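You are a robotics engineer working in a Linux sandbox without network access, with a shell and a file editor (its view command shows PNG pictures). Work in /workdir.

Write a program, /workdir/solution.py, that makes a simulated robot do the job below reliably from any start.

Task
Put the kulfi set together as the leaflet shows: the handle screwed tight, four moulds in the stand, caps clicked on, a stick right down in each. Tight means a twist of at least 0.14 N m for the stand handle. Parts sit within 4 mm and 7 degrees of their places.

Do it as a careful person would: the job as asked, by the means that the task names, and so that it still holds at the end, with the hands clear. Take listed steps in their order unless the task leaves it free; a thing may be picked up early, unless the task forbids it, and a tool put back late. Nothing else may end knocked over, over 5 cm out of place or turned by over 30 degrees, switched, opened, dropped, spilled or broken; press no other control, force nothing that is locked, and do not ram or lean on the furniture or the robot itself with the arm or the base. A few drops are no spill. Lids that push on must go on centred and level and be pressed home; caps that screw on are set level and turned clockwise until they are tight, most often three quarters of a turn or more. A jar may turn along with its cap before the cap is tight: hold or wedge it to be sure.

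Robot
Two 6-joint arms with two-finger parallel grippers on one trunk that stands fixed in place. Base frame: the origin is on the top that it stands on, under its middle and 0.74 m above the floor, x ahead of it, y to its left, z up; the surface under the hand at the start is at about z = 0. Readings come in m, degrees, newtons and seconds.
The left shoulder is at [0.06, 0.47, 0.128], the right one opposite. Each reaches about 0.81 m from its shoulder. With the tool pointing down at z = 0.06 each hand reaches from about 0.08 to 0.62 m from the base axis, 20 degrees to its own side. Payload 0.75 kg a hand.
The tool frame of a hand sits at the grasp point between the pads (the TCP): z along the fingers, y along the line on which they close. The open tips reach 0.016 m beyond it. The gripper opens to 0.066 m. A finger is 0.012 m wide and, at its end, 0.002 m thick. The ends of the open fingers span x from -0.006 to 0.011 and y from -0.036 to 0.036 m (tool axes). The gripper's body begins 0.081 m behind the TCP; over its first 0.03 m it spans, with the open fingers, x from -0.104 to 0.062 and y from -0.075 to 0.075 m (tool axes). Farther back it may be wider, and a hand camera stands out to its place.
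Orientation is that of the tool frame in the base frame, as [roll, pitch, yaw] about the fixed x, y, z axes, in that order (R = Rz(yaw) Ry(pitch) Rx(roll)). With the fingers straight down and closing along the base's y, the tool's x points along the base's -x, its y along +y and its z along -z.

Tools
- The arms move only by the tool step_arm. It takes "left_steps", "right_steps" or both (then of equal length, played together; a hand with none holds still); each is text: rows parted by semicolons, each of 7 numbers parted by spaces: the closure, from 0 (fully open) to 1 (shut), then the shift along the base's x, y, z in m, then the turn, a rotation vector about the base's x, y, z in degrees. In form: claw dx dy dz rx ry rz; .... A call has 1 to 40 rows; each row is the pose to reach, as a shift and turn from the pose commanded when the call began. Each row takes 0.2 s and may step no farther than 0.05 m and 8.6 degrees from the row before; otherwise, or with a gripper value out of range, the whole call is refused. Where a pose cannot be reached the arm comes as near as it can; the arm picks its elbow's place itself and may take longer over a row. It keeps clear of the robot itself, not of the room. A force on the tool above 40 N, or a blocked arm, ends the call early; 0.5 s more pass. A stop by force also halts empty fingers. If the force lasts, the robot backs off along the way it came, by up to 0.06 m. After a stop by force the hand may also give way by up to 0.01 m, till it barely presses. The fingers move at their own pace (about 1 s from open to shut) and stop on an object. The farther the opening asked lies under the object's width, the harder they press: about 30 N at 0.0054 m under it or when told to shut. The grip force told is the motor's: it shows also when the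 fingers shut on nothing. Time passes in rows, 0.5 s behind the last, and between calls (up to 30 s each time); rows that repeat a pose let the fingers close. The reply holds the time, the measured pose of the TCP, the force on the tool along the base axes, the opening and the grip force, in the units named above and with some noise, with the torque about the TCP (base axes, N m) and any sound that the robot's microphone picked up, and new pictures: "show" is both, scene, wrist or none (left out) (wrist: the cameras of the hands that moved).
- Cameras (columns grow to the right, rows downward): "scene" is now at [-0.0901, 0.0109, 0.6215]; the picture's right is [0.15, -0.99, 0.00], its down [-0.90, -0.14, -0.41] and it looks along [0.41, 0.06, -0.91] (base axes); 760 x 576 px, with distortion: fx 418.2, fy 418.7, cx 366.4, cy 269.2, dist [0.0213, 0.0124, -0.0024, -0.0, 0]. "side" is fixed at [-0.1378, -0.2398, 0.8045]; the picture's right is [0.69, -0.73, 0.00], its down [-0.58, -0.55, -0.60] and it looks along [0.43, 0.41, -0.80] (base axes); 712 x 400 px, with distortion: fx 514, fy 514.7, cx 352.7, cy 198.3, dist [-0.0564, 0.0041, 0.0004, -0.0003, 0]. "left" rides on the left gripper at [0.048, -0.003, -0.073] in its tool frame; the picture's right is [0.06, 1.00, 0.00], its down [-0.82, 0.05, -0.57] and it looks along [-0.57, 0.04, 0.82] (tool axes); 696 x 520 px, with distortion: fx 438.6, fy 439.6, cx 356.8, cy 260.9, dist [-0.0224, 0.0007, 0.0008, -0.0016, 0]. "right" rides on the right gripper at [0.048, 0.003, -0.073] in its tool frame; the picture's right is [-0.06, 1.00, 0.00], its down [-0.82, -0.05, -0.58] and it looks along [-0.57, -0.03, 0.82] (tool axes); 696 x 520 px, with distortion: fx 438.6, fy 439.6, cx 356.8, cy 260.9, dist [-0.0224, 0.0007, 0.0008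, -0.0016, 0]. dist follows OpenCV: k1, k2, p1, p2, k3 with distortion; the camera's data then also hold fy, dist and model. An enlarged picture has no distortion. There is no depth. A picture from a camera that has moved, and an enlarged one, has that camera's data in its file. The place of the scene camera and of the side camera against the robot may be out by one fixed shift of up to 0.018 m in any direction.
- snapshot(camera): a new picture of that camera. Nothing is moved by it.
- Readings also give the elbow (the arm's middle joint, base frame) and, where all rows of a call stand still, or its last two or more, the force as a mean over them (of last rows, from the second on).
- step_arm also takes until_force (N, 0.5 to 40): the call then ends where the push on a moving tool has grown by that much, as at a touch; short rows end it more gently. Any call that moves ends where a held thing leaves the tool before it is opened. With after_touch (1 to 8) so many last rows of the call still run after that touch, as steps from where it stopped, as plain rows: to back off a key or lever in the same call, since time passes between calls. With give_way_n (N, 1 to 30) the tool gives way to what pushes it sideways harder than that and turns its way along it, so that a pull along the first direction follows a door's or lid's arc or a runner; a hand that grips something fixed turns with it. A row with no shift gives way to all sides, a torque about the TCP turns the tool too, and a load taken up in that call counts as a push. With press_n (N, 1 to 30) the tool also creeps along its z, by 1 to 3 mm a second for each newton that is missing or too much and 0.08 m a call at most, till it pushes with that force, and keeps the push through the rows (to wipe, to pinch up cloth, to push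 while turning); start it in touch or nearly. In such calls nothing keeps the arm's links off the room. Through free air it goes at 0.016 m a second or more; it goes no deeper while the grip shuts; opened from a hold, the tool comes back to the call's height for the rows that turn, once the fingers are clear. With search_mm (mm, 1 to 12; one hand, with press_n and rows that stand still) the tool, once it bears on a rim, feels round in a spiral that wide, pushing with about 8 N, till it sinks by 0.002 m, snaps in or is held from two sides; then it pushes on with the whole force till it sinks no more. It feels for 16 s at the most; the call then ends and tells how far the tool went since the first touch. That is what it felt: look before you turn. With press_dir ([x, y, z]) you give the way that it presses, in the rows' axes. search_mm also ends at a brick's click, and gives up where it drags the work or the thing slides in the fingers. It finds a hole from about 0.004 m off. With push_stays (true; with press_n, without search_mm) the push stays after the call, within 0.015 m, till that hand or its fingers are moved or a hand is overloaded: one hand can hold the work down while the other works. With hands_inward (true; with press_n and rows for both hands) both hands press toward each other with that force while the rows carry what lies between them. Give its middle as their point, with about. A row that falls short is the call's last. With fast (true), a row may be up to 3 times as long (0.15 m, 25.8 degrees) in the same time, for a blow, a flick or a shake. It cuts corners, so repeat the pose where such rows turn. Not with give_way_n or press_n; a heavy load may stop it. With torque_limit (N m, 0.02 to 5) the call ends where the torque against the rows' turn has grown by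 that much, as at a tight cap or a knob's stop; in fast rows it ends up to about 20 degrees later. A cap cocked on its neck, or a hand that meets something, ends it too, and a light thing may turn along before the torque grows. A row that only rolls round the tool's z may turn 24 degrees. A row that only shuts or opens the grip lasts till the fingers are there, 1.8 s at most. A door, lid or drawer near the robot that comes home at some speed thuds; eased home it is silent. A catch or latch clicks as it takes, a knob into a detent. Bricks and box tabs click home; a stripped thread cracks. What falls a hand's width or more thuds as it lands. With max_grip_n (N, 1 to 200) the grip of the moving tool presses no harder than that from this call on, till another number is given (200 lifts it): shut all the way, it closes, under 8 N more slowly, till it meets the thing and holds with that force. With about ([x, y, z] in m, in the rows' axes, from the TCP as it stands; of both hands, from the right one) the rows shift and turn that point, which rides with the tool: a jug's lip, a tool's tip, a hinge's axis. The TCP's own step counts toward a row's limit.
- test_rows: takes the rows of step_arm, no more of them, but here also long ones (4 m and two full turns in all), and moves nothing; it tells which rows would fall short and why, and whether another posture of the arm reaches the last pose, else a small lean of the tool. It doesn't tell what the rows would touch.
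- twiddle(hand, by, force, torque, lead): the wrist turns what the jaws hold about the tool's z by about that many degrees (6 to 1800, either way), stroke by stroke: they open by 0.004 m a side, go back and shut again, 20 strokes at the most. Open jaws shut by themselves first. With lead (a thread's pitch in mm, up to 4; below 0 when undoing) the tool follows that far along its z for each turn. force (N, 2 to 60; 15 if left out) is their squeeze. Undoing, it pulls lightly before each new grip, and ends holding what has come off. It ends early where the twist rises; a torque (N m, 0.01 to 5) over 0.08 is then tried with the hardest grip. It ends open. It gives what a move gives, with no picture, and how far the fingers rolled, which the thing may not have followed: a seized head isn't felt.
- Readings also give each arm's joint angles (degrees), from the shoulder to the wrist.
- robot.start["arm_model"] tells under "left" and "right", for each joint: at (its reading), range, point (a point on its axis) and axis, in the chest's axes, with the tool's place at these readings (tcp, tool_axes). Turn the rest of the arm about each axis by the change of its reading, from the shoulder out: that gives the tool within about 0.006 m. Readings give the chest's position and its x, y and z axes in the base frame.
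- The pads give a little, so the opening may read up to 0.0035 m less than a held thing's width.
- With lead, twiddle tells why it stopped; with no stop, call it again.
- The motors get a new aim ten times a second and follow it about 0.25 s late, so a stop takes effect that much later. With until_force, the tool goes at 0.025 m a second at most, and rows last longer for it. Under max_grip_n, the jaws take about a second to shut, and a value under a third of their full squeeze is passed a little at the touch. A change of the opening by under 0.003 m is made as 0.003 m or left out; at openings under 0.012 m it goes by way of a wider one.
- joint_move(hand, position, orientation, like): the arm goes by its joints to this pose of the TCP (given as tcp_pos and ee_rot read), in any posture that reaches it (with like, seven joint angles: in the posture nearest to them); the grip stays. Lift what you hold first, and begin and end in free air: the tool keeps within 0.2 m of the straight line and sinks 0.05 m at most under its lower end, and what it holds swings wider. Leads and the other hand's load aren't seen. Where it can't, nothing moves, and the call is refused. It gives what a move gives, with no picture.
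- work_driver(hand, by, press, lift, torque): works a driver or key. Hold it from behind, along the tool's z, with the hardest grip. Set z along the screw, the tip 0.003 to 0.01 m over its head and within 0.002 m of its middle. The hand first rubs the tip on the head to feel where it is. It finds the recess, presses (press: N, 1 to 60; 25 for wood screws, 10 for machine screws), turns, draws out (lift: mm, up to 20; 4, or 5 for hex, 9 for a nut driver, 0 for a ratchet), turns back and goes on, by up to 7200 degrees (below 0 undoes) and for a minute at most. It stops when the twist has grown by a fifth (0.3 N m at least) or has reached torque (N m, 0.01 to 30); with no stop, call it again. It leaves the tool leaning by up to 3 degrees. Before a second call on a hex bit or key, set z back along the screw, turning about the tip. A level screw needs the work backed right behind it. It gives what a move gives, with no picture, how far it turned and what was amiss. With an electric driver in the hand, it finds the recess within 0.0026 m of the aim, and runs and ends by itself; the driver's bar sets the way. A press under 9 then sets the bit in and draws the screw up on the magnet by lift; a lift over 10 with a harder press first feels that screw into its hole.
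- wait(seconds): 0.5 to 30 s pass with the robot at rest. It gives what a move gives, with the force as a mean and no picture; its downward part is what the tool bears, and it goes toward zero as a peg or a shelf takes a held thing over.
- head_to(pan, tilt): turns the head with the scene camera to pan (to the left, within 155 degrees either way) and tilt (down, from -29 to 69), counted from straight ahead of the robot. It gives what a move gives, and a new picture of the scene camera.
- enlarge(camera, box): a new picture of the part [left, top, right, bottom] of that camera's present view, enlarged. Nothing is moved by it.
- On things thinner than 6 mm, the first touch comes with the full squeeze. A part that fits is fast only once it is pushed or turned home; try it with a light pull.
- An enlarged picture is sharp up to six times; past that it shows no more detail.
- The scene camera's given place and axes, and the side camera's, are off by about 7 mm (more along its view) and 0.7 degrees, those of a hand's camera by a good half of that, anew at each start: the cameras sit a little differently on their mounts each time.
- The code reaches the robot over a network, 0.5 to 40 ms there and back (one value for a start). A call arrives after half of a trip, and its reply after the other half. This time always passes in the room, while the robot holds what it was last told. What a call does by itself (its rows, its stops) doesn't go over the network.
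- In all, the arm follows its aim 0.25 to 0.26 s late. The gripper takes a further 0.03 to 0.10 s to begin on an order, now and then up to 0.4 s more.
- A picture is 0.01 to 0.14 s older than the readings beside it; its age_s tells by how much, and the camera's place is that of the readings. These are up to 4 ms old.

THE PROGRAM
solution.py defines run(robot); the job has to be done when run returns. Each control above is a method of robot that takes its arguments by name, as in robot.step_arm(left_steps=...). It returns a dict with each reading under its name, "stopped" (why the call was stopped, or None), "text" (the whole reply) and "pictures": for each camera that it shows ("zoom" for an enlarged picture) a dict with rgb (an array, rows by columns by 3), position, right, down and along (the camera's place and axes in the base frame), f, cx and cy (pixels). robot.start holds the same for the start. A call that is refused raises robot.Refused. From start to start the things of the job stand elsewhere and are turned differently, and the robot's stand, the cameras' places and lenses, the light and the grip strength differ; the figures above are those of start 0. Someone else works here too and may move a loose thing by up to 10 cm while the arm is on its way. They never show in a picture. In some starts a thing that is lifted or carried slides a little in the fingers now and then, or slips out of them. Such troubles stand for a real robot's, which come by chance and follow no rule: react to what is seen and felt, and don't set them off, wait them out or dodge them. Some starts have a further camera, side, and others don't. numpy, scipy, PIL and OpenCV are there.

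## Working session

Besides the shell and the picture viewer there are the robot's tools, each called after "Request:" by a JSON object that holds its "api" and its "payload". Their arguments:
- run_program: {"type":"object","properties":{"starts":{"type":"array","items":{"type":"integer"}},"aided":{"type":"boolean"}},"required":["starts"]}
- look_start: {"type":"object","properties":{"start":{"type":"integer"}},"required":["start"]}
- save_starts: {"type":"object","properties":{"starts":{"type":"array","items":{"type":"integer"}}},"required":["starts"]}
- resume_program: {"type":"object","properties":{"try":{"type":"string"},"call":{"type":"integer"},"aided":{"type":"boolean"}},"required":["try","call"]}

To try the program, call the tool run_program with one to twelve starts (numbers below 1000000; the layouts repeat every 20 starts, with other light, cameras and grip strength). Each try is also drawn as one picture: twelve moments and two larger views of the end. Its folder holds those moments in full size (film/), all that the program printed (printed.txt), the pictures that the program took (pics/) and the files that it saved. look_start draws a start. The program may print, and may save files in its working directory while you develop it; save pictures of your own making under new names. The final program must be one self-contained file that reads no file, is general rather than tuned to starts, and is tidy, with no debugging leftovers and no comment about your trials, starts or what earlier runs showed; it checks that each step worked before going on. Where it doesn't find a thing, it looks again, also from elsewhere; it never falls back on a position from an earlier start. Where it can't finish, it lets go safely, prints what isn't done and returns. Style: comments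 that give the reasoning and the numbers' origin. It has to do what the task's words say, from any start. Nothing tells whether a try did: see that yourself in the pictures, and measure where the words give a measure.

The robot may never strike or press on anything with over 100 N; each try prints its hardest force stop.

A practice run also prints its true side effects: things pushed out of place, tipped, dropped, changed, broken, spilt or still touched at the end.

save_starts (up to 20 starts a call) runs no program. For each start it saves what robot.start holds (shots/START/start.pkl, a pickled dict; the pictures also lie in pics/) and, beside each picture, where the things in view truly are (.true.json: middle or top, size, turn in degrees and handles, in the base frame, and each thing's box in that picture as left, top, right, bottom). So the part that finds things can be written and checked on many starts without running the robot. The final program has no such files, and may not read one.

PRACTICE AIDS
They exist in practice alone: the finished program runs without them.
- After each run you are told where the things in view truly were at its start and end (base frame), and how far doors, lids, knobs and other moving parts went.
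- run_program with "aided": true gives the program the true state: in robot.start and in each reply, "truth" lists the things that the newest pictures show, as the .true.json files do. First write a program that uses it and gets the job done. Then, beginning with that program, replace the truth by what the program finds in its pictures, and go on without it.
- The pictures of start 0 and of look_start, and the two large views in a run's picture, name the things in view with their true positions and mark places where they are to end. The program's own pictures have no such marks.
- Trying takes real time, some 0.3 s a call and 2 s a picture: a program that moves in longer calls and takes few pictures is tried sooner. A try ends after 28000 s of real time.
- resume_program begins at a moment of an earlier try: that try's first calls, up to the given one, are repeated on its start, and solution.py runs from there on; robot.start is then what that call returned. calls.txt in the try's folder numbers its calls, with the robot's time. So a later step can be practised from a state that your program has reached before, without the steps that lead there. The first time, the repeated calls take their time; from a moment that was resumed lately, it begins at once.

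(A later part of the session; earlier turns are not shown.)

```bash
cd /workdir && cat src/p2* src/p3*
```

```text
# ---------------------------------------------------------------------------------------------
# An arm: where its tool truly is, and how to bring it somewhere in spite of its soft joints
# ---------------------------------------------------------------------------------------------

OPEN = 0.066
JOINTS = [0, 1, 3, 4, 5, 6]     # the third of the seven readings belongs to no joint
# Measured from commands and readings: a joint rests up to STICTION short of its command. For each
# N m of the arm's weight on it, that grows by BINDING and the joint droops by DROOP.
STICTION = np.array([0.30, 0.05, 0.20, 0.08, 0.10, 0.24]) * DEG
BINDING = np.array([0, 0.095, 0.095, 0, 0, 0]) * DEG
DROOP = np.array([0, 0.175, 0.16, 0.8, 0.4, 0.3]) * DEG
# A joint's torque (N m) per radian that its command leads it.
STIFFNESS = np.array([50, 290, 260, 45, 60, 11.5])
# What calibration finds, and how large each is likely to be: joint offsets, bending per N m,
# shifts of the shoulder and of the fingers, and the camera's shift and turn on its mount.
OFFSETS, BENDING, BASE, TOOL, MOUNT = slice(0, 6), slice(6, 12), slice(12, 15), slice(15, 18), slice(18, 24)
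ERROR_SIZES = np.r_[np.array([0.7, 1, 1, 2.5, 2.5, 2.5]) * DEG, np.array([0.01, 0.1, 0.2, 0.4, 0.2, 0.2]) * DEG,
                    np.full(6, 1 * MM), np.full(3, 4 * MM), np.full(3, 0.3 * DEG)]
# Balls (x, y, z, radius; mm, tool frame) that cover the hand behind its fingers: the rail, the
# small camera, the large camera housing opposite it, the motor and the wrist.
HAND_BALLS = np.array(
    [(x, y, -84, 14) for x in (-11, 11) for y in range(-63, 64, 18)]
    + [(52, 0, -79, 13), (35, 0, -86, 8), (-80, 0, -108, 28), (-45, 0, -118, 16), (0, 0, -115, 30),
       (0, 0, -160, 36), (0, 0, -200, 42)]) * MM
LIMB_BALLS = 12                 # so many more, of 45 mm, cover the upper arm and the forearm


def turns(axis, angles):
    """Rotation matrices about a coordinate axis (0, 1 or 2), for any array of angles."""
    R = np.zeros(np.shape(angles) + (3, 3))
    i, j = (axis + 1) % 3, (axis + 2) % 3
    R[..., axis, axis] = 1
    R[..., i, i] = R[..., j, j] = np.cos(angles)
    R[..., j, i] = np.sin(angles)
    R[..., i, j] = -np.sin(angles)
    return R


class Arm:
    """Joint values q are the motors' readings; poses T are the tool's true ones unless 'read'."""

    def __init__(self, link, side):
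        self.link, self.side = link, side
        start = link.robot.start
        model = start['arm_model'][side]
        points = np.array(model['point'])[JOINTS]
        self.sign = model['axis'][0][2]         # the two arms are mirror images
        self.shoulder = points[1] + start['chest position']
        upper = points[2] - points[1]
        self.lengths = np.linalg.norm([upper, points[4] - points[2], model['tcp'] - points[4]], axis=1)
        self.crook = np.arccos(upper[2] / self.lengths[0]) - model['at'][1] * DEG
        self.low, self.high = np.array(model['range'])[JOINTS].T * DEG
        # Stay off the stops, the stretched elbow and the straight wrist, where the arm loses a motion.
        self.low = np.maximum(self.low + 8 * DEG, [-np.pi, -np.pi, self.crook + 16 * DEG, -np.pi, 14 * DEG, -np.pi])
        self.high = self.high - np.array([8, 8, 18, 8, 8, 8]) * DEG
        self.given_mount = inv(self.read_pose()) @ camera_pose(start['pictures'][side])
        self.errors = np.zeros(len(ERROR_SIZES))
        self.closure = 0.0
        self.held = None
        self.way_out = None         # while the hand is in among things: the pose to withdraw to
        self.known = None, None     # the reading from which the joints were last worked out, and they
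        self.command = self.undrooped(self.joints())    # the joint values of the commanded pose
        self.slack = np.zeros(6)    # how far each command leads its joint, droop aside

    # -- readings

    def read_pose(self):
        R = Rotation.from_euler('xyz', self.link.reading[self.side + '_ee_rot'], degrees=True)
        return pose(R.as_matrix(), self.link.reading[self.side + '_tcp_pos'])

    def joints(self):
        """The joints' readings, refined by the tool's place, which is told more finely."""
        if self.known[0] is not self.link.reading:
            q = np.array(self.link.reading[self.side + '_joint angles'])[JOINTS] * DEG
            weights = np.repeat([1 / (0.1 * MM), 1 / (0.05 * DEG)], 3)
            J = self.jacobian(q) * weights[:, None]
            miss = gap(self.chain(q)[0], self.read_pose()) * weights
            self.known = self.link.reading, q + np.linalg.solve(J.T @ J + np.eye(6) / (0.04 * DEG) ** 2, J.T @ miss)
        return self.known[1]

    def opening(self):
        return self.link.reading[self.side + '_gripper_width']

    # -- kinematics

    def chain(self, q):
        """The tool's pose as read, the joints' axes and a point on each; q may be many rows."""
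        q = np.moveaxis(q, -1, 0)
        waist = turns(2, self.sign * q[0])
        elbow = self.shoulder + self.lengths[0] * (waist @ turns(1, q[1] + self.crook))[..., 2]
        forearm = waist @ turns(1, q[1] + q[2] - np.pi / 2)
        wrist = elbow + self.lengths[1] * forearm[..., 0]
        rolled = forearm @ turns(0, self.sign * q[3])
        hand = rolled @ turns(1, q[4]) @ turns(0, self.sign * q[5]) @ turns(1, np.pi / 2)
        T = np.zeros(q.shape[1:] + (4, 4))
        T[..., :3, :3], T[..., :3, 3], T[..., 3, 3] = hand, wrist + self.lengths[2] * hand[..., 2], 1
        axes = [self.sign * waist[..., 2], waist[..., 1], waist[..., 1], self.sign * forearm[..., 0],
                rolled[..., 1], self.sign * hand[..., 2]]
        shoulder = self.shoulder + 0 * elbow
        return T, np.stack(axes, -2), np.stack([shoulder, shoulder, elbow, wrist, wrist, wrist], -2)

    def jacobian(self, q):
        T, axes, points = self.chain(q)
        return np.r_[np.cross(axes, T[:3, 3] - points).T, axes.T]

    def weight_torques(self, q):
        """Gravity's torque on each joint, from the usual link masses (kg) of this kind of arm."""
        T, axes, points = self.chain(q)
        shoulder, elbow, wrist = np.moveaxis(points[..., 1:4, :], -2, 0)
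        masses = [(1, 0.79, 0.13 * shoulder + 0.87 * elbow), (2, 0.73, 0.38 * elbow + 0.62 * wrist),
                  (5, 0.70, T[..., :3, 3] + T[..., :3, :3] @ [-0.02, 0, -0.1])]
        return sum((np.arange(6) <= last) * -9.81 * mass
                   * np.cross(axes, centre[..., None, :] - points)[..., 2] for last, mass, centre in masses)

    def true_chain(self, q, errors=None):
        e = self.errors if errors is None else errors
        T, _, points = self.chain(q + e[OFFSETS] + e[BENDING] * self.weight_torques(q))
        return shift(e[BASE]) @ T @ shift(e[TOOL]), points + e[BASE]

    def tool(self, q=None):
        return self.true_chain(self.joints() if q is None else q)[0]

    def mount(self, errors=None):
        return nudge(self.given_mount, (self.errors if errors is None else errors)[MOUNT])

    def solve(self, T, beyond=0.0):
        """The readings at which the tool truly has pose T, or None if that is out of easy reach."""
        T = shift(-self.errors[BASE]) @ T @ shift(-self.errors[TOOL])
        upper, fore, hand = self.lengths
        wrist = T[:3, 3] - hand * T[:3, 2] - self.shoulder
        cosine = (wrist @ wrist - upper ** 2 - fore ** 2) / (2 * upper * fore)
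        if abs(cosine) > 1:
            return None
        bend, heading = np.arccos(cosine), heading_of(wrist)
        lean = angle_between(wrist, Z) - np.arctan2(fore * np.sin(bend), upper + fore * cosine)
        forearm = turns(2, heading) @ turns(1, lean + bend - np.pi / 2)
        M = forearm.T @ T[:3, :3] @ turns(1, -np.pi / 2)
        q = np.array([self.sign * heading, lean - self.crook, bend + self.crook,
                      self.sign * np.arctan2(M[1, 0], -M[2, 0]), np.arccos(np.clip(M[0, 0], -1, 1)),
                      self.sign * np.arctan2(M[0, 1], M[0, 2])]) - self.errors[OFFSETS]
        if (q < self.low - beyond).any() or (q > self.high + beyond).any():
            return None
        return q - self.errors[BENDING] * self.weight_torques(q)

    def reach(self, T):
        """As solve, for a motion under way: it may use up the reserve that planning leaves."""
        q = self.solve(T, 7 * DEG)
        if q is None:
            raise Trouble(f'the {self.side} arm cannot reach {T[:3, 3].round(3)}')
        return q

    def rest_posture(self, heading=None):
        """Drawn in, high, and turned outwards: out of the head's view and of the other arm's way."""
        heading = np.sign(self.shoulder[1]) * 15 * DEG if heading is None else heading
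        out = np.array([np.cos(heading), np.sin(heading), 0])
        return self.reach(pose(hand_axes(heading, 0), self.shoulder * (1, 1, 0) + 0.24 * out + 0.28 * Z))

    def solve_line(self, A, B, count):
        """Joint values along the straight way from pose A to pose B, or None."""
        step = gap(A, B)
        path = [self.solve(nudge(A, step * t)) for t in np.linspace(0, 1, count + 1)]
        if any(q is None for q in path) or np.abs(np.diff(path, axis=0)).max() > 60 * DEG:
            return None

    def balls(self, path, opening):
        """Balls that cover fingers, hand and arm along a path: centres (rows, balls, 3) and radii."""
        T, points = self.true_chain(np.atleast_2d(path))
        corners = finger_corners(opening).reshape(2, 3, 4, 3) * MM
        fingers = np.concatenate([(a + t * (b - a)).reshape(-1, 3) for a, b, ts in (
            (corners[:, 0], corners[:, 1], (0, 0.17, 0.35, 0.55, 0.78)),
            (corners[:, 1], corners[:, 2], (0, 0.4, 0.8, 1.3, 1.7))) for t in ts])
        local = np.r_[fingers, HAND_BALLS[:, :3]]
        hand = np.einsum('nij,mj->nmi', T[:, :3, :3], local) + T[:, None, :3, 3]
        t = np.linspace(0.2, 1, LIMB_BALLS // 2)[:, None]
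        limbs = [points[:, None, a] * (1 - t) + points[:, None, a + 1] * t for a in (1, 2)]
        # The farther from the fingertips, the more a small error of the tool's tilt counts.
        radii = np.r_[0.06 * (15 * MM - fingers[:, 2]), HAND_BALLS[:, 3] + 4 * MM, np.full(LIMB_BALLS, 45 * MM)]
        return np.concatenate([hand] + limbs, axis=1), radii

    # -- motion

    def undrooped(self, q):
        return q - DROOP * self.weight_torques(q)

    def stiction(self, q):
        return STICTION + BINDING * np.abs(self.weight_torques(q))

    def anchor(self):
        """Rows count from a commanded pose that is never told; a joint move sets it to a known one."""
        self.command, self.slack = self.undrooped(self.joints()), np.zeros(6)
        T = self.chain(self.command)[0]
        self.link.call('joint_move', hand=self.side, position=T[:3, 3].tolist(),
                       orientation=Rotation.from_matrix(T[:3, :3]).as_euler('xyz', degrees=True).tolist(),
                       like=np.insert(self.command / DEG, 2, 0).tolist())

    def send(self, goals, leads):
        """Runs the joints through `goals`, each command leading its goal by the `leads` row."""
        commands = self.undrooped(np.r_[[self.joints()], goals]) + np.r_[[self.slack], leads]
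        commands += self.command - commands[0]
        aims = self.chain(commands)[0]
        rows = [aims[0]]
        for T in aims[1:]:
            last, step = rows[-1], gap(rows[-1], T)
            count = int(max(np.linalg.norm(step[:3]) / 0.048, np.linalg.norm(step[3:]) / (8.3 * DEG))) + 1
            rows += [nudge(last, step * (i + 1) / count) for i in range(count)]
        for first in range(0, len(rows) - 1, 40):
            steps = [gap(rows[first], T) / np.repeat([1, DEG], 3) for T in rows[first + 1:first + 41]]
            text = ';'.join(' '.join(f'{value:.6f}' for value in (self.closure, *step)) for step in steps)
            reply = self.link.call('step_arm', **{self.side + '_steps': text})
            if reply['stopped']:
                self.command, self.slack = self.undrooped(self.joints()), np.zeros(6)
                return reply
        self.command, self.slack = commands[-1], leads[-1] + goals[-1] - self.joints()
        return reply

    def follow(self, path):
        """Runs through free air along joint values, each command led on by its joint's stiction."""
        start = anchor = self.joints()
        leads, lead = [], self.slack.clip(-1.6 * self.stiction(start), 1.6 * self.stiction(start))
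        for q, stiction in zip(path, self.stiction(np.array(path))):
            moved, way = np.abs(q - anchor) > 0.03 * DEG, np.sign(q - anchor)
            lead = np.where(moved, way * (way * lead).clip(0.9 * stiction, 1.6 * stiction), lead)
            anchor = np.where(moved, q, anchor)
            leads.append(lead)
        reply = self.send(np.array(path), np.array(leads))
        if reply['stopped']:
            raise Trouble(f'the {self.side} arm was stopped: {reply["stopped"]}')
        # A joint that did move now trails by just its stiction, whatever was reckoned before.
        way = np.sign(lead)
        went = way * self.joints() - (way * np.r_[[start], path]).min(axis=0) > 0.1 * DEG
        self.slack = np.where(went, way * stiction, self.slack)

    def travel(self, corners, speed=0.16):
        """Goes through joint values in straight joint moves that start and end gently."""
        path = []
        for a, b in zip([self.joints()] + list(corners), corners):
            T = self.tool(a + np.outer(np.linspace(0, 1, 9), b - a))
            steps = np.array([gap(A, B) for A, B in zip(T, T[1:])])
            rows = 8 * max(np.linalg.norm(steps[:, :3], axis=1).max() / (0.2 * speed),
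                           np.linalg.norm(steps[:, 3:], axis=1).max() / (7 * DEG))
            t = np.linspace(0, 1, int(1.15 * rows) + 3)[1:]
            path += list(a + np.outer(t - 0.15 * np.sin(2 * np.pi * t) / (2 * np.pi), b - a))
        self.follow(path)

    def glide(self, T, speed=0.05):
        """Moves the tool straight to pose T."""
        start = self.tool()
        step = gap(start, T)
        count = int(max(np.linalg.norm(step[:3]) / (0.2 * speed), np.linalg.norm(step[3:]) / (6 * DEG))) + 2
        self.follow([self.reach(nudge(start, step * t)) for t in np.linspace(0, 1, count + 1)[1:]])

    def settle(self, T, point=np.zeros(3), depth=2.5 * MM):
        """Creeps up on pose T until `point`, given in the tool's frame, is where it should be.

        The big joints move in jerks of 2 to 3 mm, so the last bit is left to the wrist alone. The wrist
        jerks too, by about 1 mm, so the demand is eased with every try.
        """
        allowed = np.r_[1 * MM, 1 * MM, depth, np.full(3, 1.5 * DEG)]
        for enough in np.linspace(1.2, 2.6, 12):
            q, now = self.joints(), self.tool()
            miss = gap(now @ shift(point), T @ shift(point)) / allowed
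            if np.linalg.norm(miss) < enough:
                return
            _, axes, points = self.chain(q)
            wrist = np.r_[np.cross(axes, place(now, point) - points).T, axes.T][:, 3:] / allowed[:, None]
            turn = np.linalg.lstsq(wrist, miss, rcond=None)[0]
            if np.linalg.norm(miss - wrist @ turn) < enough - 0.2:
                self.send([q + np.r_[0, 0, 0, 0.7 * turn]] * 2, [self.slack * (0, 0, 0, 1, 1, 1)] * 2)
            else:
                self.follow([q + 0.6 * (self.reach(T) - q)] * 2)

    def leaning(self, force):
        """The leads that make the tool bear down with this force; stiction eats up to 5 N of it."""
        return -force * self.jacobian(self.joints())[2] / STIFFNESS

    def press(self, force, T):
        return self.send([self.reach(T)] * 3, [self.leaning(force)] * 3)

    def relax(self):
        self.send([self.joints()] * 2, [np.zeros(6)] * 2)

    def roll(self, to, force=0):
        """Rolls the hand clockwise, seen from the wrist, to this angle; returns the twist it then feels."""
        q = self.joints()
        goals = np.linspace(q, np.r_[q[:5], self.sign * to], int(abs(to - self.sign * q[5]) / (8 * DEG)) + 2)[1:]
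        reply = self.send(goals, [self.leaning(force)] * len(goals))
        if reply['stopped']:
            raise Trouble(f'the {self.side} hand was stopped in a roll: {reply["stopped"]}')
        return abs(reply[self.side + '_ft_torque'][2])

    def jaws(self, opening):
        """Sets the fingers; an opening of 0 grips with the full force."""
        self.closure = float(np.clip(1 - opening / OPEN, 0, 1))
        text = ';'.join([f'{self.closure:.4f} 0 0 0 0 0 0'] * 3)
        self.link.call('step_arm', **{self.side + '_steps': text})

    def look(self):
        """A picture from this hand's camera, with its own fingers left out."""
        picture = self.link.call('snapshot', camera=self.side)['pictures'][self.side]
        tool = self.tool()
        view = View(picture, tool @ self.mount())
        for finger in finger_corners(self.opening()):
            view.masked |= view.silhouette(place(tool, finger * MM), 6)
        return view

    def mask(self, view):
        """Marks the pixels that this arm covers in another camera's picture."""
        centres, radii = self.balls(self.joints(), OPEN)
        ball = unit(np.array(list(itertools.product((-1, 0, 1), repeat=3)), float))
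        bodies = [centre + radius * ball for centre, radius in zip(centres[0], radii) if radius > 10 * MM]
        bodies += [self.shoulder * (1, 1, 0) + 0.12 * ball, self.shoulder + 0.07 * ball]
        for body in [*bodies, *place(self.tool(), finger_corners(self.opening()) * MM)]:
            view.masked |= view.silhouette(body, 4)


class Link:
    """The robot's controls, with the latest readings kept at hand."""

    def __init__(self, robot):
        self.robot, self.reading = robot, robot.start
        self.snaps = 0      # how often a cap has been heard to snap home

    def call(self, control, **arguments):
        try:
            reply = getattr(self.robot, control)(**arguments)
        except self.robot.Refused as refusal:
            raise Trouble(f'{control} was refused: {refusal}') from refusal
        if 'left_tcp_pos' in reply:
            self.reading = reply
        self.snaps += any(line.startswith('heard') and 'snap' in line for line in reply['text'].splitlines())
        return reply


# ---------------------------------------------------------------------------------------------
# The room: what stands where, and ways round it
# ---------------------------------------------------------------------------------------------

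TRUNK = np.array([[-0.125, -0.045, 0], [0.045, 0.045, 0.7]])    # the trunk leans back inside this box
FOOT = 0.105                                                    # the radius of an arm's foot
GRID = 10 * MM
WIDE = 15 * MM                                                  # room kept on the way between places


class Room:
    def __init__(self, arms):
        self.arms = arms
        self.at_rest = {arm: arm.balls(arm.rest_posture(), OPEN) for arm in arms}
        self.parts = []
        self.stand = None
        self.random = np.random.default_rng(0)

    def all(self, kind):
        return [part for part in self.parts if part.kind == kind]

    def besides(self, *parts):
        return [part for part in self.parts if part not in parts]

    def other(self, arm):
        return next(a for a in self.arms if a is not arm)

    # -- the stand and what is on it

    def seated(self):
        return [part for part in self.parts if part.seat is not None]

    def on_seat(self, kind, seat):
        return next((part for part in self.all(kind) if part.seat == seat), None)

    def free_seats(self, kind):
        """A cap needs a mould under it, and a stick a cap."""
        under = {'cap': 'mould', 'stick': 'cap'}.get(kind)
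        return [seat for seat in range(len(SEATS.get(kind, ())))
                if not self.on_seat(kind, seat) and (not under or self.on_seat(under, seat))]

    def seat_pose(self, kind, seat):
        return self.stand.T @ shift(np.array(SEATS[kind][seat]) * MM)

    def seat_of(self, part):
        return next((seat for seat in self.free_seats(part.kind) if part.sits_on(self.seat_pose(part.kind, seat))), None)

    def holders(self, kind):
        """The poses that the trays' cradles, holes and peg give to the parts in them."""
        if kind == 'mould':
            return [tray.T @ shift([x * MM, y * MM, 0]) @ lying(30) @ shift(-MOULD.middle)
                    for tray in self.all('mould tray') for x, y in CRADLES]
        return [tray.T @ shift([x * MM, y * MM, 4 * MM])
                for tray in self.all('cap tray') for x, y in {'stick': HOLES, 'handle': [PEG]}.get(kind, ())]

    def move_stand(self, T):
        move = T @ inv(self.stand.T)
        for part in [self.stand, *self.seated()]:
            part.T = move @ part.T

    def assembly(self):
        """The stand with all that is on it, as one shape."""
        pieces = [(STAND, (0, 0, 0))] + [(part.shape, SEATS[part.kind][part.seat]) for part in self.seated()]
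        return Turned([(x + dx, y + dy, [(r, z + dz, flag) for r, z, flag in profile])
                       for shape, (dx, dy, dz) in pieces for x, y, profile in shape.solids],
                      np.concatenate([shape.bulk / MM + (dx, dy, 0, dz, dz) for shape, (dx, dy, dz) in pieces]))

    # -- clearance

    def ground(self):
        """A grid of the spots within reach where a thing could lie: on the table or on a tray's floor."""
        spots = GRID * np.array(list(itertools.product(range(7, 66), range(-60, 61), [0])))
        spots = spots[cdist(spots[:, :2], [arm.shoulder[:2] for arm in self.arms]).min(axis=1) > FOOT + 2 * GRID]
        for tray in self.all('cap tray') + self.all('mould tray'):
            floor = tray.shape.high[0]
            spots[(np.abs(place(inv(tray.T), spots)) < floor).all(axis=1), 2] = floor[2]
        for leaflet in self.all('leaflet'):
            behind, aside, _ = place(inv(on_table(leaflet.T)), spots).T
            spots = spots[(behind < 0) | (np.abs(aside) > LEAFLET.high[0, 1])]
        return spots

    def distance(self, points, spare=(), table=True):
        """From each point to the nearest thing on the table, or to the table; beyond 0.11 m all is one."""
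        nearest = np.minimum(outside(*np.moveaxis(np.maximum(TRUNK[0] - points, points - TRUNK[1]), -1, 0)), 0.11)
        if table:
            nearest = np.minimum(nearest, points[..., 2])
        for part in self.besides(*spare):
            near = np.linalg.norm(points - part.centre(), axis=-1) - part.shape.size < nearest
            if near.any() and not part.arm:
                nearest[near] = np.minimum(nearest[near], part.shape.distance(place(inv(part.T), points[near])))
        return nearest

    def gaps(self, arm, path, opening=None, spare=(), now=True):
        """How near each ball of the arm comes to anything at each row of a path.

        For a move that is made `now`, the load counts too, and the other arm isn't taken to be at rest.
        """
        path = np.atleast_2d(path)
        centres, radii = arm.balls(path, arm.opening() if opening is None else opening)
        if arm.held and now:
            T = arm.tool(path) @ arm.held.grip.in_hand
            skin = np.einsum('nij,mj->nmi', T[:, :3, :3], arm.held.shape.skin) + T[:, None, :3, 3]
            centres, radii = np.concatenate([skin, centres], axis=1), np.r_[np.zeros(skin.shape[1]), radii]
        apart = self.distance(centres, spare)
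        # The hand also has to miss its own arm's foot and shoulder, and all of it the other arm.
        hand = centres[:, :-LIMB_BALLS]
        from_axis = np.linalg.norm(hand[..., :2] - arm.shoulder[:2], axis=-1)
        for radius, top in ((FOOT, 0.07), (0.065, 0.17)):
            apart[:, :-LIMB_BALLS] = np.minimum(apart[:, :-LIMB_BALLS], outside(from_axis - radius, hand[..., 2] - top))
        other = self.other(arm)
        theirs, their_radii = other.balls(other.joints(), other.opening()) if now else self.at_rest[other]
        between = (cdist(centres.reshape(-1, 3), theirs[0]) - their_radii).min(axis=1)
        return np.minimum(apart, between.reshape(apart.shape)) - radii

    def clearance(self, arm, path, opening=None):
        return self.gaps(arm, path, opening).min(axis=1)

    def rate(self, arm, poses, opening, spare=()):
        """The cost of going straight from pose to pose: infinite if it can't be done, low if roomy."""
        lines = []
        for A, B in zip(poses, poses[1:]):
            lines.append(arm.solve_line(A, B, 2 + int(np.linalg.norm(gap(A, B)[:3]) / (25 * MM))))
            if lines[-1] is None:
                return np.inf
        path = np.concatenate(lines)
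        gaps = self.gaps(arm, path, opening, spare, now=False)
        if gaps.min() < -0.5 * MM:
            return np.inf
        reserve = np.minimum(path - arm.low, arm.high - path).min(axis=0)
        return 0.3 * np.exp(-gaps.min(axis=0) / (5 * MM)).sum() + 2 * np.exp(-reserve / (12 * DEG)).sum()

    def route(self, arm, goal, margin=WIDE):
        """Corners of a way in straight joint moves to the goal: the shortest among random ones."""
        ends = np.array([arm.joints(), goal])
        tight = np.minimum(self.clearance(arm, ends) - 1.5 * MM, margin)
        reach = np.array([0.55, 0.55, 0.45, 0.2, 0.25, 0.11])   # m of the hand's travel per radian, at most

        def free(a, b):
            path = np.linspace(a, b, int(np.linalg.norm((b - a) * reach) / (12 * MM)) + 2)
            # Near an end that is itself in a tight spot, less room has to do.
            from_ends = np.linalg.norm((path[:, None] - ends) * reach, axis=2)
            return (self.clearance(arm, path) >= np.minimum((tight + 0.1 * from_ends).min(axis=1), margin)).all()

        # Most ways lead up and over, or in towards the shoulder: these postures are tried first.
        raised = [arm.solve(shift(inwards * (arm.shoulder - T[:3, 3]) * (1, 1, 0) + height * Z) @ T)
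                  for T in arm.tool(ends) for height in (0.04, 0.08, 0.13) for inwards in (0, 0.2)]
        nodes = ends
        seeds = np.array([*ends, arm.rest_posture()] + [q for q in raised if q is not None])
        for spread in (0, 0.03, 0.06, 0.1, 0.2):
            extra = seeds[2:]
            if spread:
                a, b = self.random.choice(seeds, (2, 60))
                extra = a + self.random.uniform(-0.3, 1.3, (60, 1)).clip(0, 1) * (b - a)
                extra += self.random.normal(size=(60, 6)) * spread / np.maximum(reach, 0.3)
            extra = extra.clip(arm.low, arm.high)
            nodes = np.r_[nodes, extra[self.clearance(arm, extra) > 1.2 * margin]]
            cost = cdist(nodes * reach, nodes * reach) + 0.1
            checked = set()
            for _ in range(200):
                before = dijkstra(cost, indices=0, return_predecessors=True)[1]
                if before[1] < 0:
                    break
                way = [1]
                while way[0] != 0:
                    way.insert(0, before[way[0]])
                for a, b in zip(way, way[1:]):
                    if (a, b) not in checked and not free(nodes[a], nodes[b]):
                        cost[a, b] = cost[b, a] = np.inf
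                        break
                    checked.add((a, b))
                else:
                    return nodes[way[1:]]
        raise Trouble(f'the {arm.side} arm finds no free way')
```

```bash
cd /workdir && cat src/p4* src/p5*
```

```text
# ---------------------------------------------------------------------------------------------
# The head's camera
# ---------------------------------------------------------------------------------------------

class Head:
    """The head is turned to the table once and then left alone, so one calibration serves."""

    def __init__(self, link):
        self.link = link
        self.whole = View(link.call('head_to', pan=0, tilt=52)['pictures']['scene'])

    def enlarged(self, middle, half):
        half = np.minimum(half, self.whole.size / 2)
        middle = np.clip(middle, half, self.whole.size - half)
        box = [int(round(value)) for value in (*(middle - half), *(middle + half))]
        return self.link.call('enlarge', camera='scene', box=box)['pictures']['zoom']

    def close_up(self, point, radius):
        half = max(radius / self.whole.pixel_size(point), self.whole.size[1] / 12)
        half = half * self.whole.size / self.whole.size[1]
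        return View(self.enlarged(self.whole.pixels(point), half), self.whole.T)

    def panorama(self):
        """The table in one sharp picture, pieced together from six enlarged ones."""
        f, size = 2.8 * self.whole.f[0], (self.whole.size * (2.8, 1.8)).astype(int)
        total, weights = 0, 1e-6
        for middle in itertools.product((0.18, 0.5, 0.82), (0.345, 0.655)):
            tile = self.enlarged(middle * self.whole.size, 0.18 * self.whole.size)
            scale = f / tile['f']
            warp = np.c_[scale * np.eye(2), size / 2 - scale * np.array([tile['cx'], tile['cy']])]
            rows, columns = (np.minimum(np.arange(n), np.arange(n)[::-1]) for n in tile['rgb'].shape[:2])
            weight = cv2.warpAffine(np.outer(rows, columns).astype(np.float32), warp, tuple(map(int, size)))[..., None]
            total += weight * cv2.warpAffine(tile['rgb'], warp, tuple(map(int, size)), flags=cv2.INTER_CUBIC)
            weights += weight
        view = View({'rgb': total / weights, 'f': f, 'cx': size[0] / 2, 'cy': size[1] / 2}, self.whole.T)
        view.masked = weights[..., 0] < 200     # the blank margin and the tiles' outermost pixels
        return view

    def calibrate(self, stand):
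        """Moves the camera to where it sees the stand in the place that the arms found for it."""
        view = self.close_up(stand.centre(), 0.1)
        guess = search(view, STAND, [stand.T @ spin(a * DEG) for a in (-3, 0, 3)], 150, level=False)[0]
        trust = belief(15 * MM, 15 * MM, 0.7 * DEG, 0.7 * DEG, pivot=view.T[:3, 3] - stand.T[:3, 3])
        seen, share, _ = fit([view], STAND, guess, trust, expected=stand.T, blurs=(8, 6, 4, 3, 2, 1.5, 1, 1))
        if share < 0.55:
            raise Trouble('the head does not see the stand where the hands saw it')
        self.whole.T = stand.T @ inv(seen) @ self.whole.T


# ---------------------------------------------------------------------------------------------
# Calibration of the arms: the stand, seen from many postures, has to come out in one place
# ---------------------------------------------------------------------------------------------

FINGERTIPS = np.array([4, 0, 10]) * MM
SIGHTING_ERROR = np.repeat([0.4 * MM, 0.15 * DEG], 3)


def viewpoints(room, arm, target, nearest):
    """Postures that show the target to the hand's camera from all sides, from this far or a bit more."""
    towards, postures = heading_of(target - arm.shoulder), []
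    for _ in range(4000):
        heading, tilt, roll, distance = room.random.uniform([-50, 0, -110, nearest], [50, 60, 110, nearest + 0.1])
        R = hand_axes(towards + heading * DEG, tilt * DEG) @ rot(roll * DEG * Z)
        sight = R @ rot(-25 * DEG * Y) @ Z     # passes between the open fingertips
        q = arm.solve(pose(R, target - distance * sight - R @ arm.given_mount[:3, 3]))
        # The arm may not be calibrated yet, so it keeps three times the usual room.
        if sight[2] < -0.5 and q is not None and room.clearance(arm, q, OPEN)[0] > 3 * WIDE:
            postures.append(q)
            if len(postures) == 60:
                break
    return np.array(postures)


def most_telling(arm, postures, count):
    """The postures that tell the joints' errors apart best, in the order of the shortest way."""
    if len(postures) < count:
        return postures
    cameras = [arm.true_chain(postures, e)[0] @ arm.mount(e) @ shift(0.2 * Z)
               for e in np.r_[[np.zeros(len(ERROR_SIZES))], np.diag(ERROR_SIZES)]]
    effects = np.array([[gap(A, B) for A, B in zip(cameras[0], moved)] for moved in cameras[1:]])
    effects = np.r_[effects, np.eye(6)[:, None].repeat(len(postures), axis=1) * 0.05] / SIGHTING_ERROR
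    told = np.einsum('inj,knj->nik', effects, effects)
    known, chosen = np.eye(len(effects)), []
    for _ in range(count):
        chosen.append(np.linalg.slogdet(known + told)[1].argmax())
        known, told[chosen[-1]] = known + told[chosen[-1]], 0
    return min(itertools.permutations(postures[chosen]),
               key=lambda order: np.abs(np.diff(order, axis=0)).max(axis=1).sum())


def stand_seen(view, T):
    """The stand's pose in a picture from a camera that may be some degrees out; None if it isn't there."""
    guesses = [shift(depth * view.T[:3, 2]) @ T @ spin(turn * DEG)
               for turn in (-8, -4, 0, 4, 8) for depth in (-0.015, 0, 0.015)]
    trust = belief(30 * MM, 30 * MM, 8 * DEG, 8 * DEG)
    fits = [fit([view], STAND, guess, trust, blurs=(8, 6, 4, 3, 2, 1.5, 1, 1))
            for guess in search(view, STAND, guesses, 160, level=False)[:2]]
    T, share, _ = max(fits, key=evidence)
    return T if share > 0.6 else None


def fingertips_seen(arm, views):
    """The fingertips in the camera's frame: in the mean of some pictures only the fingers are sharp."""
    mean = View({'rgb': np.mean([view.rgb for view in views], axis=0), 'f': views[0].f[0], 'fy': views[0].f[1],
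                 'cx': views[0].c[0], 'cy': views[0].c[1]}, arm.given_mount)
    fingers = finger_edges(arm.opening())
    trust = belief(4 * MM, 4 * MM, 0.3 * DEG, 0.3 * DEG, pivot=arm.given_mount[:3, 3])
    guesses = search(mean, fingers, [shift(z * MM * Z) for z in range(-9, 10, 3)], 60)[:3]
    tool, share, _ = max((fit([mean], fingers, T, trust, np.eye(4), blurs=(10, 7, 5, 3, 2, 1.5, 1))
                          for T in guesses), key=evidence)
    return place(inv(arm.given_mount) @ tool, FINGERTIPS) if share > 0.5 else None


def solve_errors(arms, stand, sightings, fingertips):
    """Fits both arms' errors and the stand's place to all sightings; returns each one's misfit."""
    count = len(ERROR_SIZES)

    def stand_pose(x):
        return shift([*(x[-3:-1] * 20 * MM), 0]) @ stand.T @ spin(x[-1] * 3 * DEG)

    def misfits(x):
        rows = []
        for arm, errors in zip(arms, x[:-3].reshape(2, count) * ERROR_SIZES):
            if sightings[arm]:
                q, seen = map(np.array, zip(*sightings[arm]))
                T = arm.true_chain(q, errors)[0] @ arm.mount(errors) @ seen @ inv(stand_pose(x))
                rows.append(np.c_[place(T, stand.centre()) - stand.centre(),
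                                  Rotation.from_matrix(T[:, :3, :3]).as_rotvec()] / SIGHTING_ERROR)
        return np.concatenate(rows)

    def residuals(x):
        tips = [(place(inv(arm.mount(errors)), FINGERTIPS) - fingertips[arm]) / (0.3 * MM)
                for arm, errors in zip(arms, x[:-3].reshape(2, count) * ERROR_SIZES) if fingertips.get(arm) is not None]
        return np.r_[misfits(x).ravel(), np.ravel(tips), x]

    x = least_squares(residuals, np.r_[np.ravel([arm.errors / ERROR_SIZES for arm in arms]), 0, 0, 0],
                      loss='soft_l1', f_scale=2.5, xtol=1e-4).x
    result = np.abs(misfits(x)).max(axis=1)
    arms[0].errors, arms[1].errors = x[:-3].reshape(2, count) * ERROR_SIZES
    stand.T = stand_pose(x)
    return result


# ---------------------------------------------------------------------------------------------
# Finding things on the table: colour tells roughly where, edges tell exactly what and how
# ---------------------------------------------------------------------------------------------

def lying(height, slope=0):
    """On its side along x, its foot's middle at this height (mm) and its axis rising by the slope."""
    return pose(rot((90 - slope) * DEG * Y), height * MM * Z)


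def stands_up(T):
    return abs(T[2, 2]) > 0.95


def each_way(rests, degrees):
    return [spin(a * DEG) @ T for T in rests for a in ([0] if stands_up(T) else degrees)]


def leaning(shape, slope):
    """With its lower end on the ground and its axis rising by the slope."""
    return lifted(lying(0, slope), -place(lying(0, slope), shape.skin)[:, 2].min())


def turned_about(point, vector):
    return shift(point) @ pose(rot(vector)) @ shift(-point)


# The ways in which a part can come to rest on a flat top follow from its profile.
RESTS = {'handle': [np.eye(4), lying(9.5, 2.3)], 'mould': [lying(11, 7), np.eye(4), lying(88, -90)],
         'cap': [np.eye(4), lying(23.8), lying(22, -90)], 'stick': [lying(2.5)]}
LIES = {kind: each_way(rests, range(0, 360, 10)) for kind, rests in RESTS.items()}
LIES['stick'] = each_way(RESTS['stick'], range(0, 180, 4))
LIES['stand'] = [spin(a * DEG) for a in range(0, 360, 10)]
LIES['cap tray'] = LIES['mould tray'] = [spin(a * DEG) for a in range(-32, 33, 4)]
LIES['leaflet'] = each_way([lying(3, 60)], range(-21, 22, 3))
# A part that was dropped may also have come to lean on something.
LEANS = {kind: each_way([leaning(SHAPES[kind], slope) for slope in slopes], range(0, 360, step))
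         for kind, slopes, step in (('handle', (-45, -20, 25, 50), 10), ('mould', (-45, -20, 30, 55), 12),
                                    ('cap', (-64, 35, 65), 30), ('stick', (15, 35, 60), 5))}
# Each thing's own colour comes first, then those of what it may carry or show inside.
COLOURS = {'cap tray': ('wood', 'red'), 'mould tray': ('wood', 'steel'), 'stand': ('steel', 'red'),
           'handle': ('black',), 'mould': ('steel', 'black'), 'cap': ('red',), 'stick': ('wood',)}


def colour_cues(view, ground):
    """Where the picture has each colour. Judging against the table takes out light and colour cast."""
    table = view.pixels(ground[ground[:, 2] == 0])
    table = table[view.inside(table)].astype(int)
    if len(table) < 20:
        raise Trouble('the table is out of sight')
    red, green, blue = np.moveaxis((view.rgb + 1) / np.median(view.rgb[table[:, 1], table[:, 0]], axis=0), 2, 0)
    cues = {'steel': (blue > 1.07 * red) & (green > 0.3), 'black': (red < 0.42) & (red < 1.25 * blue),
            'red': red > 1.9 * green, 'wood': (red > 1.25 * blue) & (red < 1.9 * green)}
    return {colour: cue & ~view.masked for colour, cue in cues.items()}


def places_by_colour(view, shape, rests, ground, cue, count):
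    """For each way to rest, the few places where the shape would cover most of the cue."""
    # Only a patch of about the shape's size counts, not a whole wall of that colour.
    near, wide = (cv2.blur(cue.astype(np.float32), (int(size / view.pixel_size(ground.mean(axis=0))) | 1,) * 2)
                  for size in (GRID, 3 * shape.size))
    cue = near - wide
    skin = shape.skin[np.linspace(0, len(shape.skin) - 1, 23).astype(int)]
    for rest in rests:
        rest = shift(-place(rest, shape.middle) * (1, 1, 0)) @ rest
        pixels = view.pixels(ground[:, None] + place(rest, shape.middle + 0.9 * (skin - shape.middle)))
        cover = cv2.remap(cue, pixels.astype(np.float32), None, cv2.INTER_NEAREST).mean(axis=1)
        for _ in range(count):
            best = cover.argmax()
            if cover[best] > 0.1:
                yield shift(ground[best]) @ rest
            cover[np.linalg.norm(ground - ground[best], axis=1) < 35 * MM] = 0


def recognise(view, shape, T, others=(), across=10 * MM):
    """Fits a thing that rests about as T says: its height and slope hold, its place and turn less."""
    trust = belief(across, 3 * MM, 2 * DEG, 8 * DEG, pivot=T[:3, :3] @ shape.middle)
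    return fit([view], shape, T, trust, others=others, blurs=(6, 4, 3, 2, 1.5, 1))


def find(view, shape, guesses, reach, others, count):
    """Slides the guesses up to `reach` and fits the likeliest; the best comes first."""
    if not guesses:
        return []
    pixels = reach / view.pixel_size(np.mean(guesses, axis=0)[:3, 3])
    found, tried = [], []
    for T in search(view, shape, guesses, pixels, others, shrink=4 if shape.size > 120 * MM else 2):
        middle = place(T, shape.middle)
        if sum(np.linalg.norm(middle - other) < 25 * MM for other in tried) < 4 and len(tried) < 4 * count + 8:
            tried.append(middle)
            found.append(recognise(view, shape, T, others, min(reach, 10 * MM)))
    return sorted(found, key=evidence, reverse=True)


def triangulate(views, shape, T, others):
    """A part's pose from several pictures, when T is how it seemed to lie in the first of them.

    One picture leaves open how far off the part is, and how it slopes towards that camera.
    """
    middle = place(T, shape.middle)
    ray = unit(middle - views[0].T[:3, 3])
    across = unit(np.cross(ray, T[:3, 2]))
    turned = [turned_about(middle, slope * DEG * across) @ T for slope in range(0, 360, 10)]
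    guesses = [shift((height * MM - place(U, shape.skin)[:, 2].min()) / ray[2] * ray) @ U
               for U in turned for height in range(0, 101, 10)]
    slid = [list(slide(view, shape, guesses, 14, others, level=False)) for view in views]
    merits = np.sum([[merit for merit, _ in row] for row in slid], axis=0)

    def best(guesses):
        return max((fit(views, shape, U, belief(10 * MM, 10 * MM, 10 * DEG, 10 * DEG, pivot=U[:3, :3] @ shape.middle),
                        others=others, blurs=(8, 6, 4, 3, 2, 1.5)) for U in guesses), key=evidence)

    found = best([T] + [row[i][1] for row in slid[1:] for i in np.argsort(-merits)[:6]])
    # Only its ends tell where a long thing lies along its axis, and they pull from close by alone.
    return best([found.T @ shift(along * shape.height * Z) for along in np.linspace(-0.24, 0.24, 9)])
```

```bash
cd /workdir && cat src/p6*
```

```text
# ---------------------------------------------------------------------------------------------
# The work cell: getting about, and knowing what is where
# ---------------------------------------------------------------------------------------------

COUNTS = {'leaflet': 1, 'cap tray': 1, 'mould tray': 1, 'stand': 1, 'handle': 1, 'mould': 4, 'cap': 4, 'stick': 4}
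# The share of a thing's edges that a picture has to show: midway between true and chance fits.
SURE = {'leaflet': 0.5, 'cap tray': 0.5, 'mould tray': 0.5, 'stand': 0.58, 'handle': 0.6, 'mould': 0.62,
        'cap': 0.58, 'stick': 0.55}


def levelled(view, shape, T, others=()):
    """The pose of a thing that stands flat on the table, from a looser fit."""
    middle = place(T, shape.middle)
    T = on_table(shift(view.on_level(view.pixels(middle), shape.middle[2]) - middle) @ T)
    return fit([view], shape, T, belief(10 * MM, 0.01 * MM, 0.01 * DEG, 5 * DEG), others=others, blurs=(3, 2, 1.5)).T


class Cell:
    def __init__(self, robot):
        self.link = Link(robot)
        self.arms = Arm(self.link, 'left'), Arm(self.link, 'right')
        self.room = Room(self.arms)
        self.head = None
        self.calibrated = False
        self.overview = None    # the head's latest picture of the whole table
        self.earlier = None     # the last such picture in which all things were accounted for
        self.homes = []         # the things as they were in it
        self.ghosts = []        # things that a picture seemed to show, and a closer one did not
        self.doubts = []        # things that a hand did not find as they seemed

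    def go(self, arm, q, margin=WIDE):
        """Only one arm is out at a time."""
        self.park(self.room.other(arm))
        arm.travel(self.room.route(arm, q, margin))

    def park(self, arm):
        if np.abs(arm.rest_posture() - arm.joints()).max() > 8 * DEG:
            arm.travel(self.room.route(arm, arm.rest_posture(), 2 * WIDE))
            arm.anchor()

    def begin(self):
        """Nothing has been seen yet, so each arm draws in and up before it swings aside."""
        for arm in self.arms:
            arm.travel([arm.rest_posture(heading_of(arm.tool()[:3, 3] - arm.shoulder)), arm.rest_posture()])
            arm.anchor()
        self.head = Head(self.link)

    def head_view(self, point=None, radius=None):
        view = self.head.panorama() if point is None else self.head.close_up(point, radius)
        for arm in self.arms:
            arm.mask(view)
        return view

    # -- finding things

    def survey(self):
        """Looks over the table afresh: first where things were or belong, then everywhere."""
        room = self.room
        self.overview = None    # frees its memory first
        view = self.overview = self.head_view()
        if self.earlier is not None:
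            # Ten grey levels are well above the grain, which the blur has taken down further.
            view.changed = np.abs(cv2.blur(view.rgb - self.earlier, (3, 3))).max(axis=2) > 10
        loose = [part for part in room.parts if not part.arm and part.seat is None]
        room.parts = room.besides(*loose)
        moved = [part for part in loose if not any(map(part.is_like, self.homes))]
        for kind in COUNTS:
            if kind == 'stand':
                self.find_stand(view)
                continue
            self.seek(view, kind, [part.T for part in moved if part.kind == kind])
            if kind not in SEATS and not room.all(kind):
                raise Trouble(f'the {kind} is not to be seen')
        if (self.calibrated and len(room.parts) == sum(COUNTS.values())
                and not any(part.stray or part.arm for part in room.parts)):
            self.earlier, self.homes = cv2.convertScaleAbs(view.rgb), [copy.copy(part) for part in room.parts]

    def candidates(self, view, kind, shape, hints):
        """Where the picture shows this kind of thing, the likeliest first; `hints` are lists of guesses."""
        others = [] if kind == 'stand' else self.room.parts
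        hinted = [found for guesses in hints for found in find(view, shape, guesses, 4 * MM, others, 1)[:1]]
        note('hinted', kind, *[f'{share:.2f}/{n} {ps(T)}' for T, share, n in hinted])
        yield from (T for T, share, _ in sorted(hinted, key=evidence, reverse=True) if share > SURE[kind] + 0.08)
        # A poorer fit has to hold its own against the rest of the picture, though with a head start.
        found = [Fit(T, share + 0.08, count) for T, share, count in hinted if share > SURE[kind]]
        found += self.search_all_over(view, kind, shape, others)
        note('searched', kind, *[f'{share:.2f}/{n} {ps(T)}' for T, share, n in found[:6]])
        yield from (T for T, share, _ in sorted(found, key=evidence, reverse=True) if share > SURE[kind])

    def search_all_over(self, view, kind, shape, others):
        ground = self.room.ground()
        if kind not in COLOURS:
            coarse = ground[(np.round(ground[:, :2] / GRID) % 6 == 0).all(axis=1)]
            return find(view, shape, [shift(spot) @ T for spot in coarse for T in LIES[kind]], 4 * GRID, others, 1)
        by_change = kind in SEATS and view.changed is not None
        unexplained = view.changed.copy() if by_change else np.ones_like(view.masked)
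        for part in others:
            if part.kind in COLOURS and COLOURS[part.kind][0] in COLOURS[kind]:
                # A stick has the trays' colour: on their floors it shows only as a change.
                bodies = part.shape.skin.reshape(-1, 8, 3)[1:] if by_change and 'tray' in part.kind else [part.shape.skin]
                for body in bodies:
                    unexplained &= ~view.silhouette(place(part.T, body), 4)
        cues = colour_cues(view, ground)
        cue = unexplained & np.any([cues[colour] for colour in COLOURS[kind]], axis=0)
        missing, rests = max(1, COUNTS[kind] - len(self.room.all(kind))), LIES[kind]
        if kind in SEATS and self.homes:
            view, rests = view.focused(unexplained), rests + LEANS[kind]
        guesses = list(places_by_colour(view, shape, rests, ground, cue, missing + 2))
        # What is mostly hidden has so few edges that they may all be found by chance.
        return [found for found in find(view, shape, guesses, 2 * GRID, others, missing)
                if view.shows(place(found.T, shape.skin), others).mean() > 0.35]

    def find_stand(self, view):
        room, shape = self.room, self.room.assembly()
        hints = [[room.stand.T @ T for T in LIES['stand']]] if room.stand else []
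        T = next(self.candidates(view, 'stand', shape, hints), None)
        if T is None:
            room.parts += [room.stand] if room.stand else []
            raise Trouble('the stand is not to be seen')
        room.stand = room.stand or Part('stand', T)
        room.move_stand(levelled(view, shape, T))
        room.parts.append(room.stand)
        # What is loose on the stand and in plain view has to be there still.
        for part in room.seated():
            if not part.fast and not (part.kind == 'mould' and room.on_seat('cap', part.seat)):
                T, share, _ = recognise(view, part.shape, part.T, room.besides(part), 2 * MM)
                note('seated', part.kind, part.seat, round(share, 2), gs(part.T, T))
                if 0 < share < SURE[part.kind] - 0.1:
                    room.parts.remove(part)

    def seek(self, view, kind, last_seen=()):
        """Adds the things of this kind that the picture shows, until none is missing."""
        room, shape = self.room, SHAPES[kind]
        if len(room.all(kind)) == COUNTS[kind]:
            return
        usual = room.holders(kind) + [room.seat_pose(kind, seat) for seat in room.free_seats(kind)]
        usual += [home.T for home in self.homes if home.kind == kind and home.seat is None]
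        for T in self.candidates(view, kind, shape, [[T] for T in [*usual, *last_seen]]):
            part = Part(kind, levelled(view, shape, T) if 'tray' in kind else T)
            if any(np.linalg.norm(part.centre() - other.centre()) < 25 * MM for other in room.all(kind)):
                continue
            if kind in SEATS and (self.homes or room.holders(kind)):
                if any(map(part.is_like, self.ghosts)) or not self.is_borne_out(part):
                    note('rejected', kind, ps(T))
                    continue
                if any(map(part.is_like, self.doubts)) or not any(part.is_like(Part(kind, U)) for U in usual):
                    part.stray = view
            part.seat = None if part.stray else room.seat_of(part)
            note('seek', kind, ps(T), part.seat, 'stray' if part.stray else '')
            room.parts.append(part)
            if len(room.all(kind)) == COUNTS[kind]:
                return

    def is_borne_out(self, part):
        """A part is where it was before, or else the head's picture has changed wherever it would show.

        That tells it from the trays' rims and from the drawings on the leaflet.
        """
        view, shape = self.overview, part.shape
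        if view.changed is None or any(map(part.is_like, self.homes)):
            return True
        points = place(part.T, shape.middle + 0.7 * (shape.skin - shape.middle))
        shown = view.shows(points, self.room.parts)
        return shown.mean() < 0.3 or view.at(view.changed, points[shown]).mean() > 0.4

    def look_at(self, points, others=(), views=()):
        """A hand's picture from where most of these points show, and from another side than these views."""
        middle = points.mean(axis=0)

        def merit(stance):
            arm, q = stance
            eye = (arm.tool(q) @ arm.mount())[:3, 3]
            apart = min([angle_between(eye - middle, view.T[:3, 3] - middle) for view in views] + [50 * DEG])
            return apart * (0.1 + in_sight(eye, points, others).mean())

        for arm in sorted(self.arms, key=lambda arm: np.linalg.norm(middle - arm.shoulder)):
            postures = viewpoints(self.room, arm, middle, 0.22)
            if len(postures):
                self.go(*max(((arm, q) for q in postures), key=merit), 2 * WIDE)
                arm.jaws(OPEN)
                return arm.look()
        raise Trouble(f'no hand can look at {middle.round(2)}')

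    def look_around(self, kind):
        """Searches the table with the hands' cameras, first round the stand, which hides the most."""
        room, spots = self.room, self.room.ground()
        squares = np.array(list(itertools.product((0.14, 0.31, 0.48), (-0.4, -0.2, 0, 0.2, 0.4), [0])))
        for square in sorted(squares, key=lambda square: np.linalg.norm(square - room.stand.centre() - 0.06 * X)):
            near = spots[np.abs(spots - square).max(axis=1) < 0.1] + 5 * MM * Z
            if len(near) > 50:
                self.seek(self.look_at(near[::5], room.parts, [self.overview]), kind)
            if any(part.seat is None for part in room.all(kind)):
                return
        self.earlier, self.ghosts = None, []    # it may have been ruled out wrongly
        raise Trouble(f'a {kind} is nowhere to be seen')

    def examine(self, part):
        """A stray may lean on something in any way, so it is fitted freely to pictures from three sides."""
        others, views = self.room.besides(part), [part.stray]
        for _ in range(2):
            views.append(self.look_at(place(part.T, part.shape.skin), others, views))
        T, share, _ = triangulate(views, part.shape, part.T, others)
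        note('examined', part.kind, round(share, 2), ps(part.T), ps(T), place(T, part.shape.middle))
        tell_truth(self)
        if share < 0.65:
            self.ghosts.append(Part(part.kind, part.T))
            raise Trouble(f'what looked like a {part.kind} is none')
        part.T, part.stray = T, None
        part.seat = self.room.seat_of(part)

    def doubt(self, part, reason):
        """The trouble to raise when a part is not as it seemed. If it seems so again, it is examined."""
        self.doubts.append(Part(part.kind, part.T))
        return Trouble(reason)

    def watch_stand(self):
        """Follows small shifts of the stand with the head."""
        room, shape = self.room, self.room.assembly()
        view = self.head_view(place(room.stand.T, shape.middle), 0.11)
        held = [part for part in room.parts if part.arm]
        T, share, _ = recognise(view, shape, room.stand.T, held)
        T = levelled(view, shape, T, held)
        moved = np.linalg.norm(gap(room.stand.T, T)[:3])
        note('watch stand', round(share, 2), gs(room.stand.T, T))
        if share < SURE['stand'] or moved > 8 * MM:
            raise Trouble('the stand is not where it was')
        room.move_stand(T)
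        return moved

    # -- calibration

    def calibrate(self):
        room, stand = self.room, self.room.stand
        self.watch_stand()
        as_seen = stand.T
        sightings, fingertips = {arm: [] for arm in self.arms}, {}
        try:
            for arm in self.arms:
                views = []
                for q in most_telling(arm, viewpoints(room, arm, stand.centre(), 0.17), 7):
                    self.go(arm, q, 2.5 * WIDE)
                    self.link.call('wait', seconds=0.5)
                    views.append(arm.look())
                    T = stand_seen(views[-1], stand.T)
                    if T is not None:
                        sightings[arm].append((arm.joints(), inv(views[-1].T) @ T))
                        solve_errors(self.arms, stand, sightings, fingertips)
                if len(sightings[arm]) < 5:
                    raise Trouble(f'the {arm.side} hand does not see the stand')
                fingertips[arm] = fingertips_seen(arm, views)
            self.park(arm)
            misfits = solve_errors(self.arms, stand, sightings, fingertips)
            note('calibration', misfits.round(1), fingertips.values(), stand.T[:3, 3], [(arm.errors / ERROR_SIZES).round(1) for arm in self.arms])
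            found, stand.T = stand.T, as_seen
            if self.watch_stand() > 1.5 * MM or np.median(misfits) > 4:
                raise Trouble('the stand has moved while the arms were being calibrated on it')
            stand.T = found
            self.head.calibrate(stand)
        except Trouble:
            for arm in self.arms:
                arm.errors = np.zeros(len(ERROR_SIZES))
            raise
        self.calibrated = True
        room.parts = [stand]    # all else was placed by a camera that has now been moved
```

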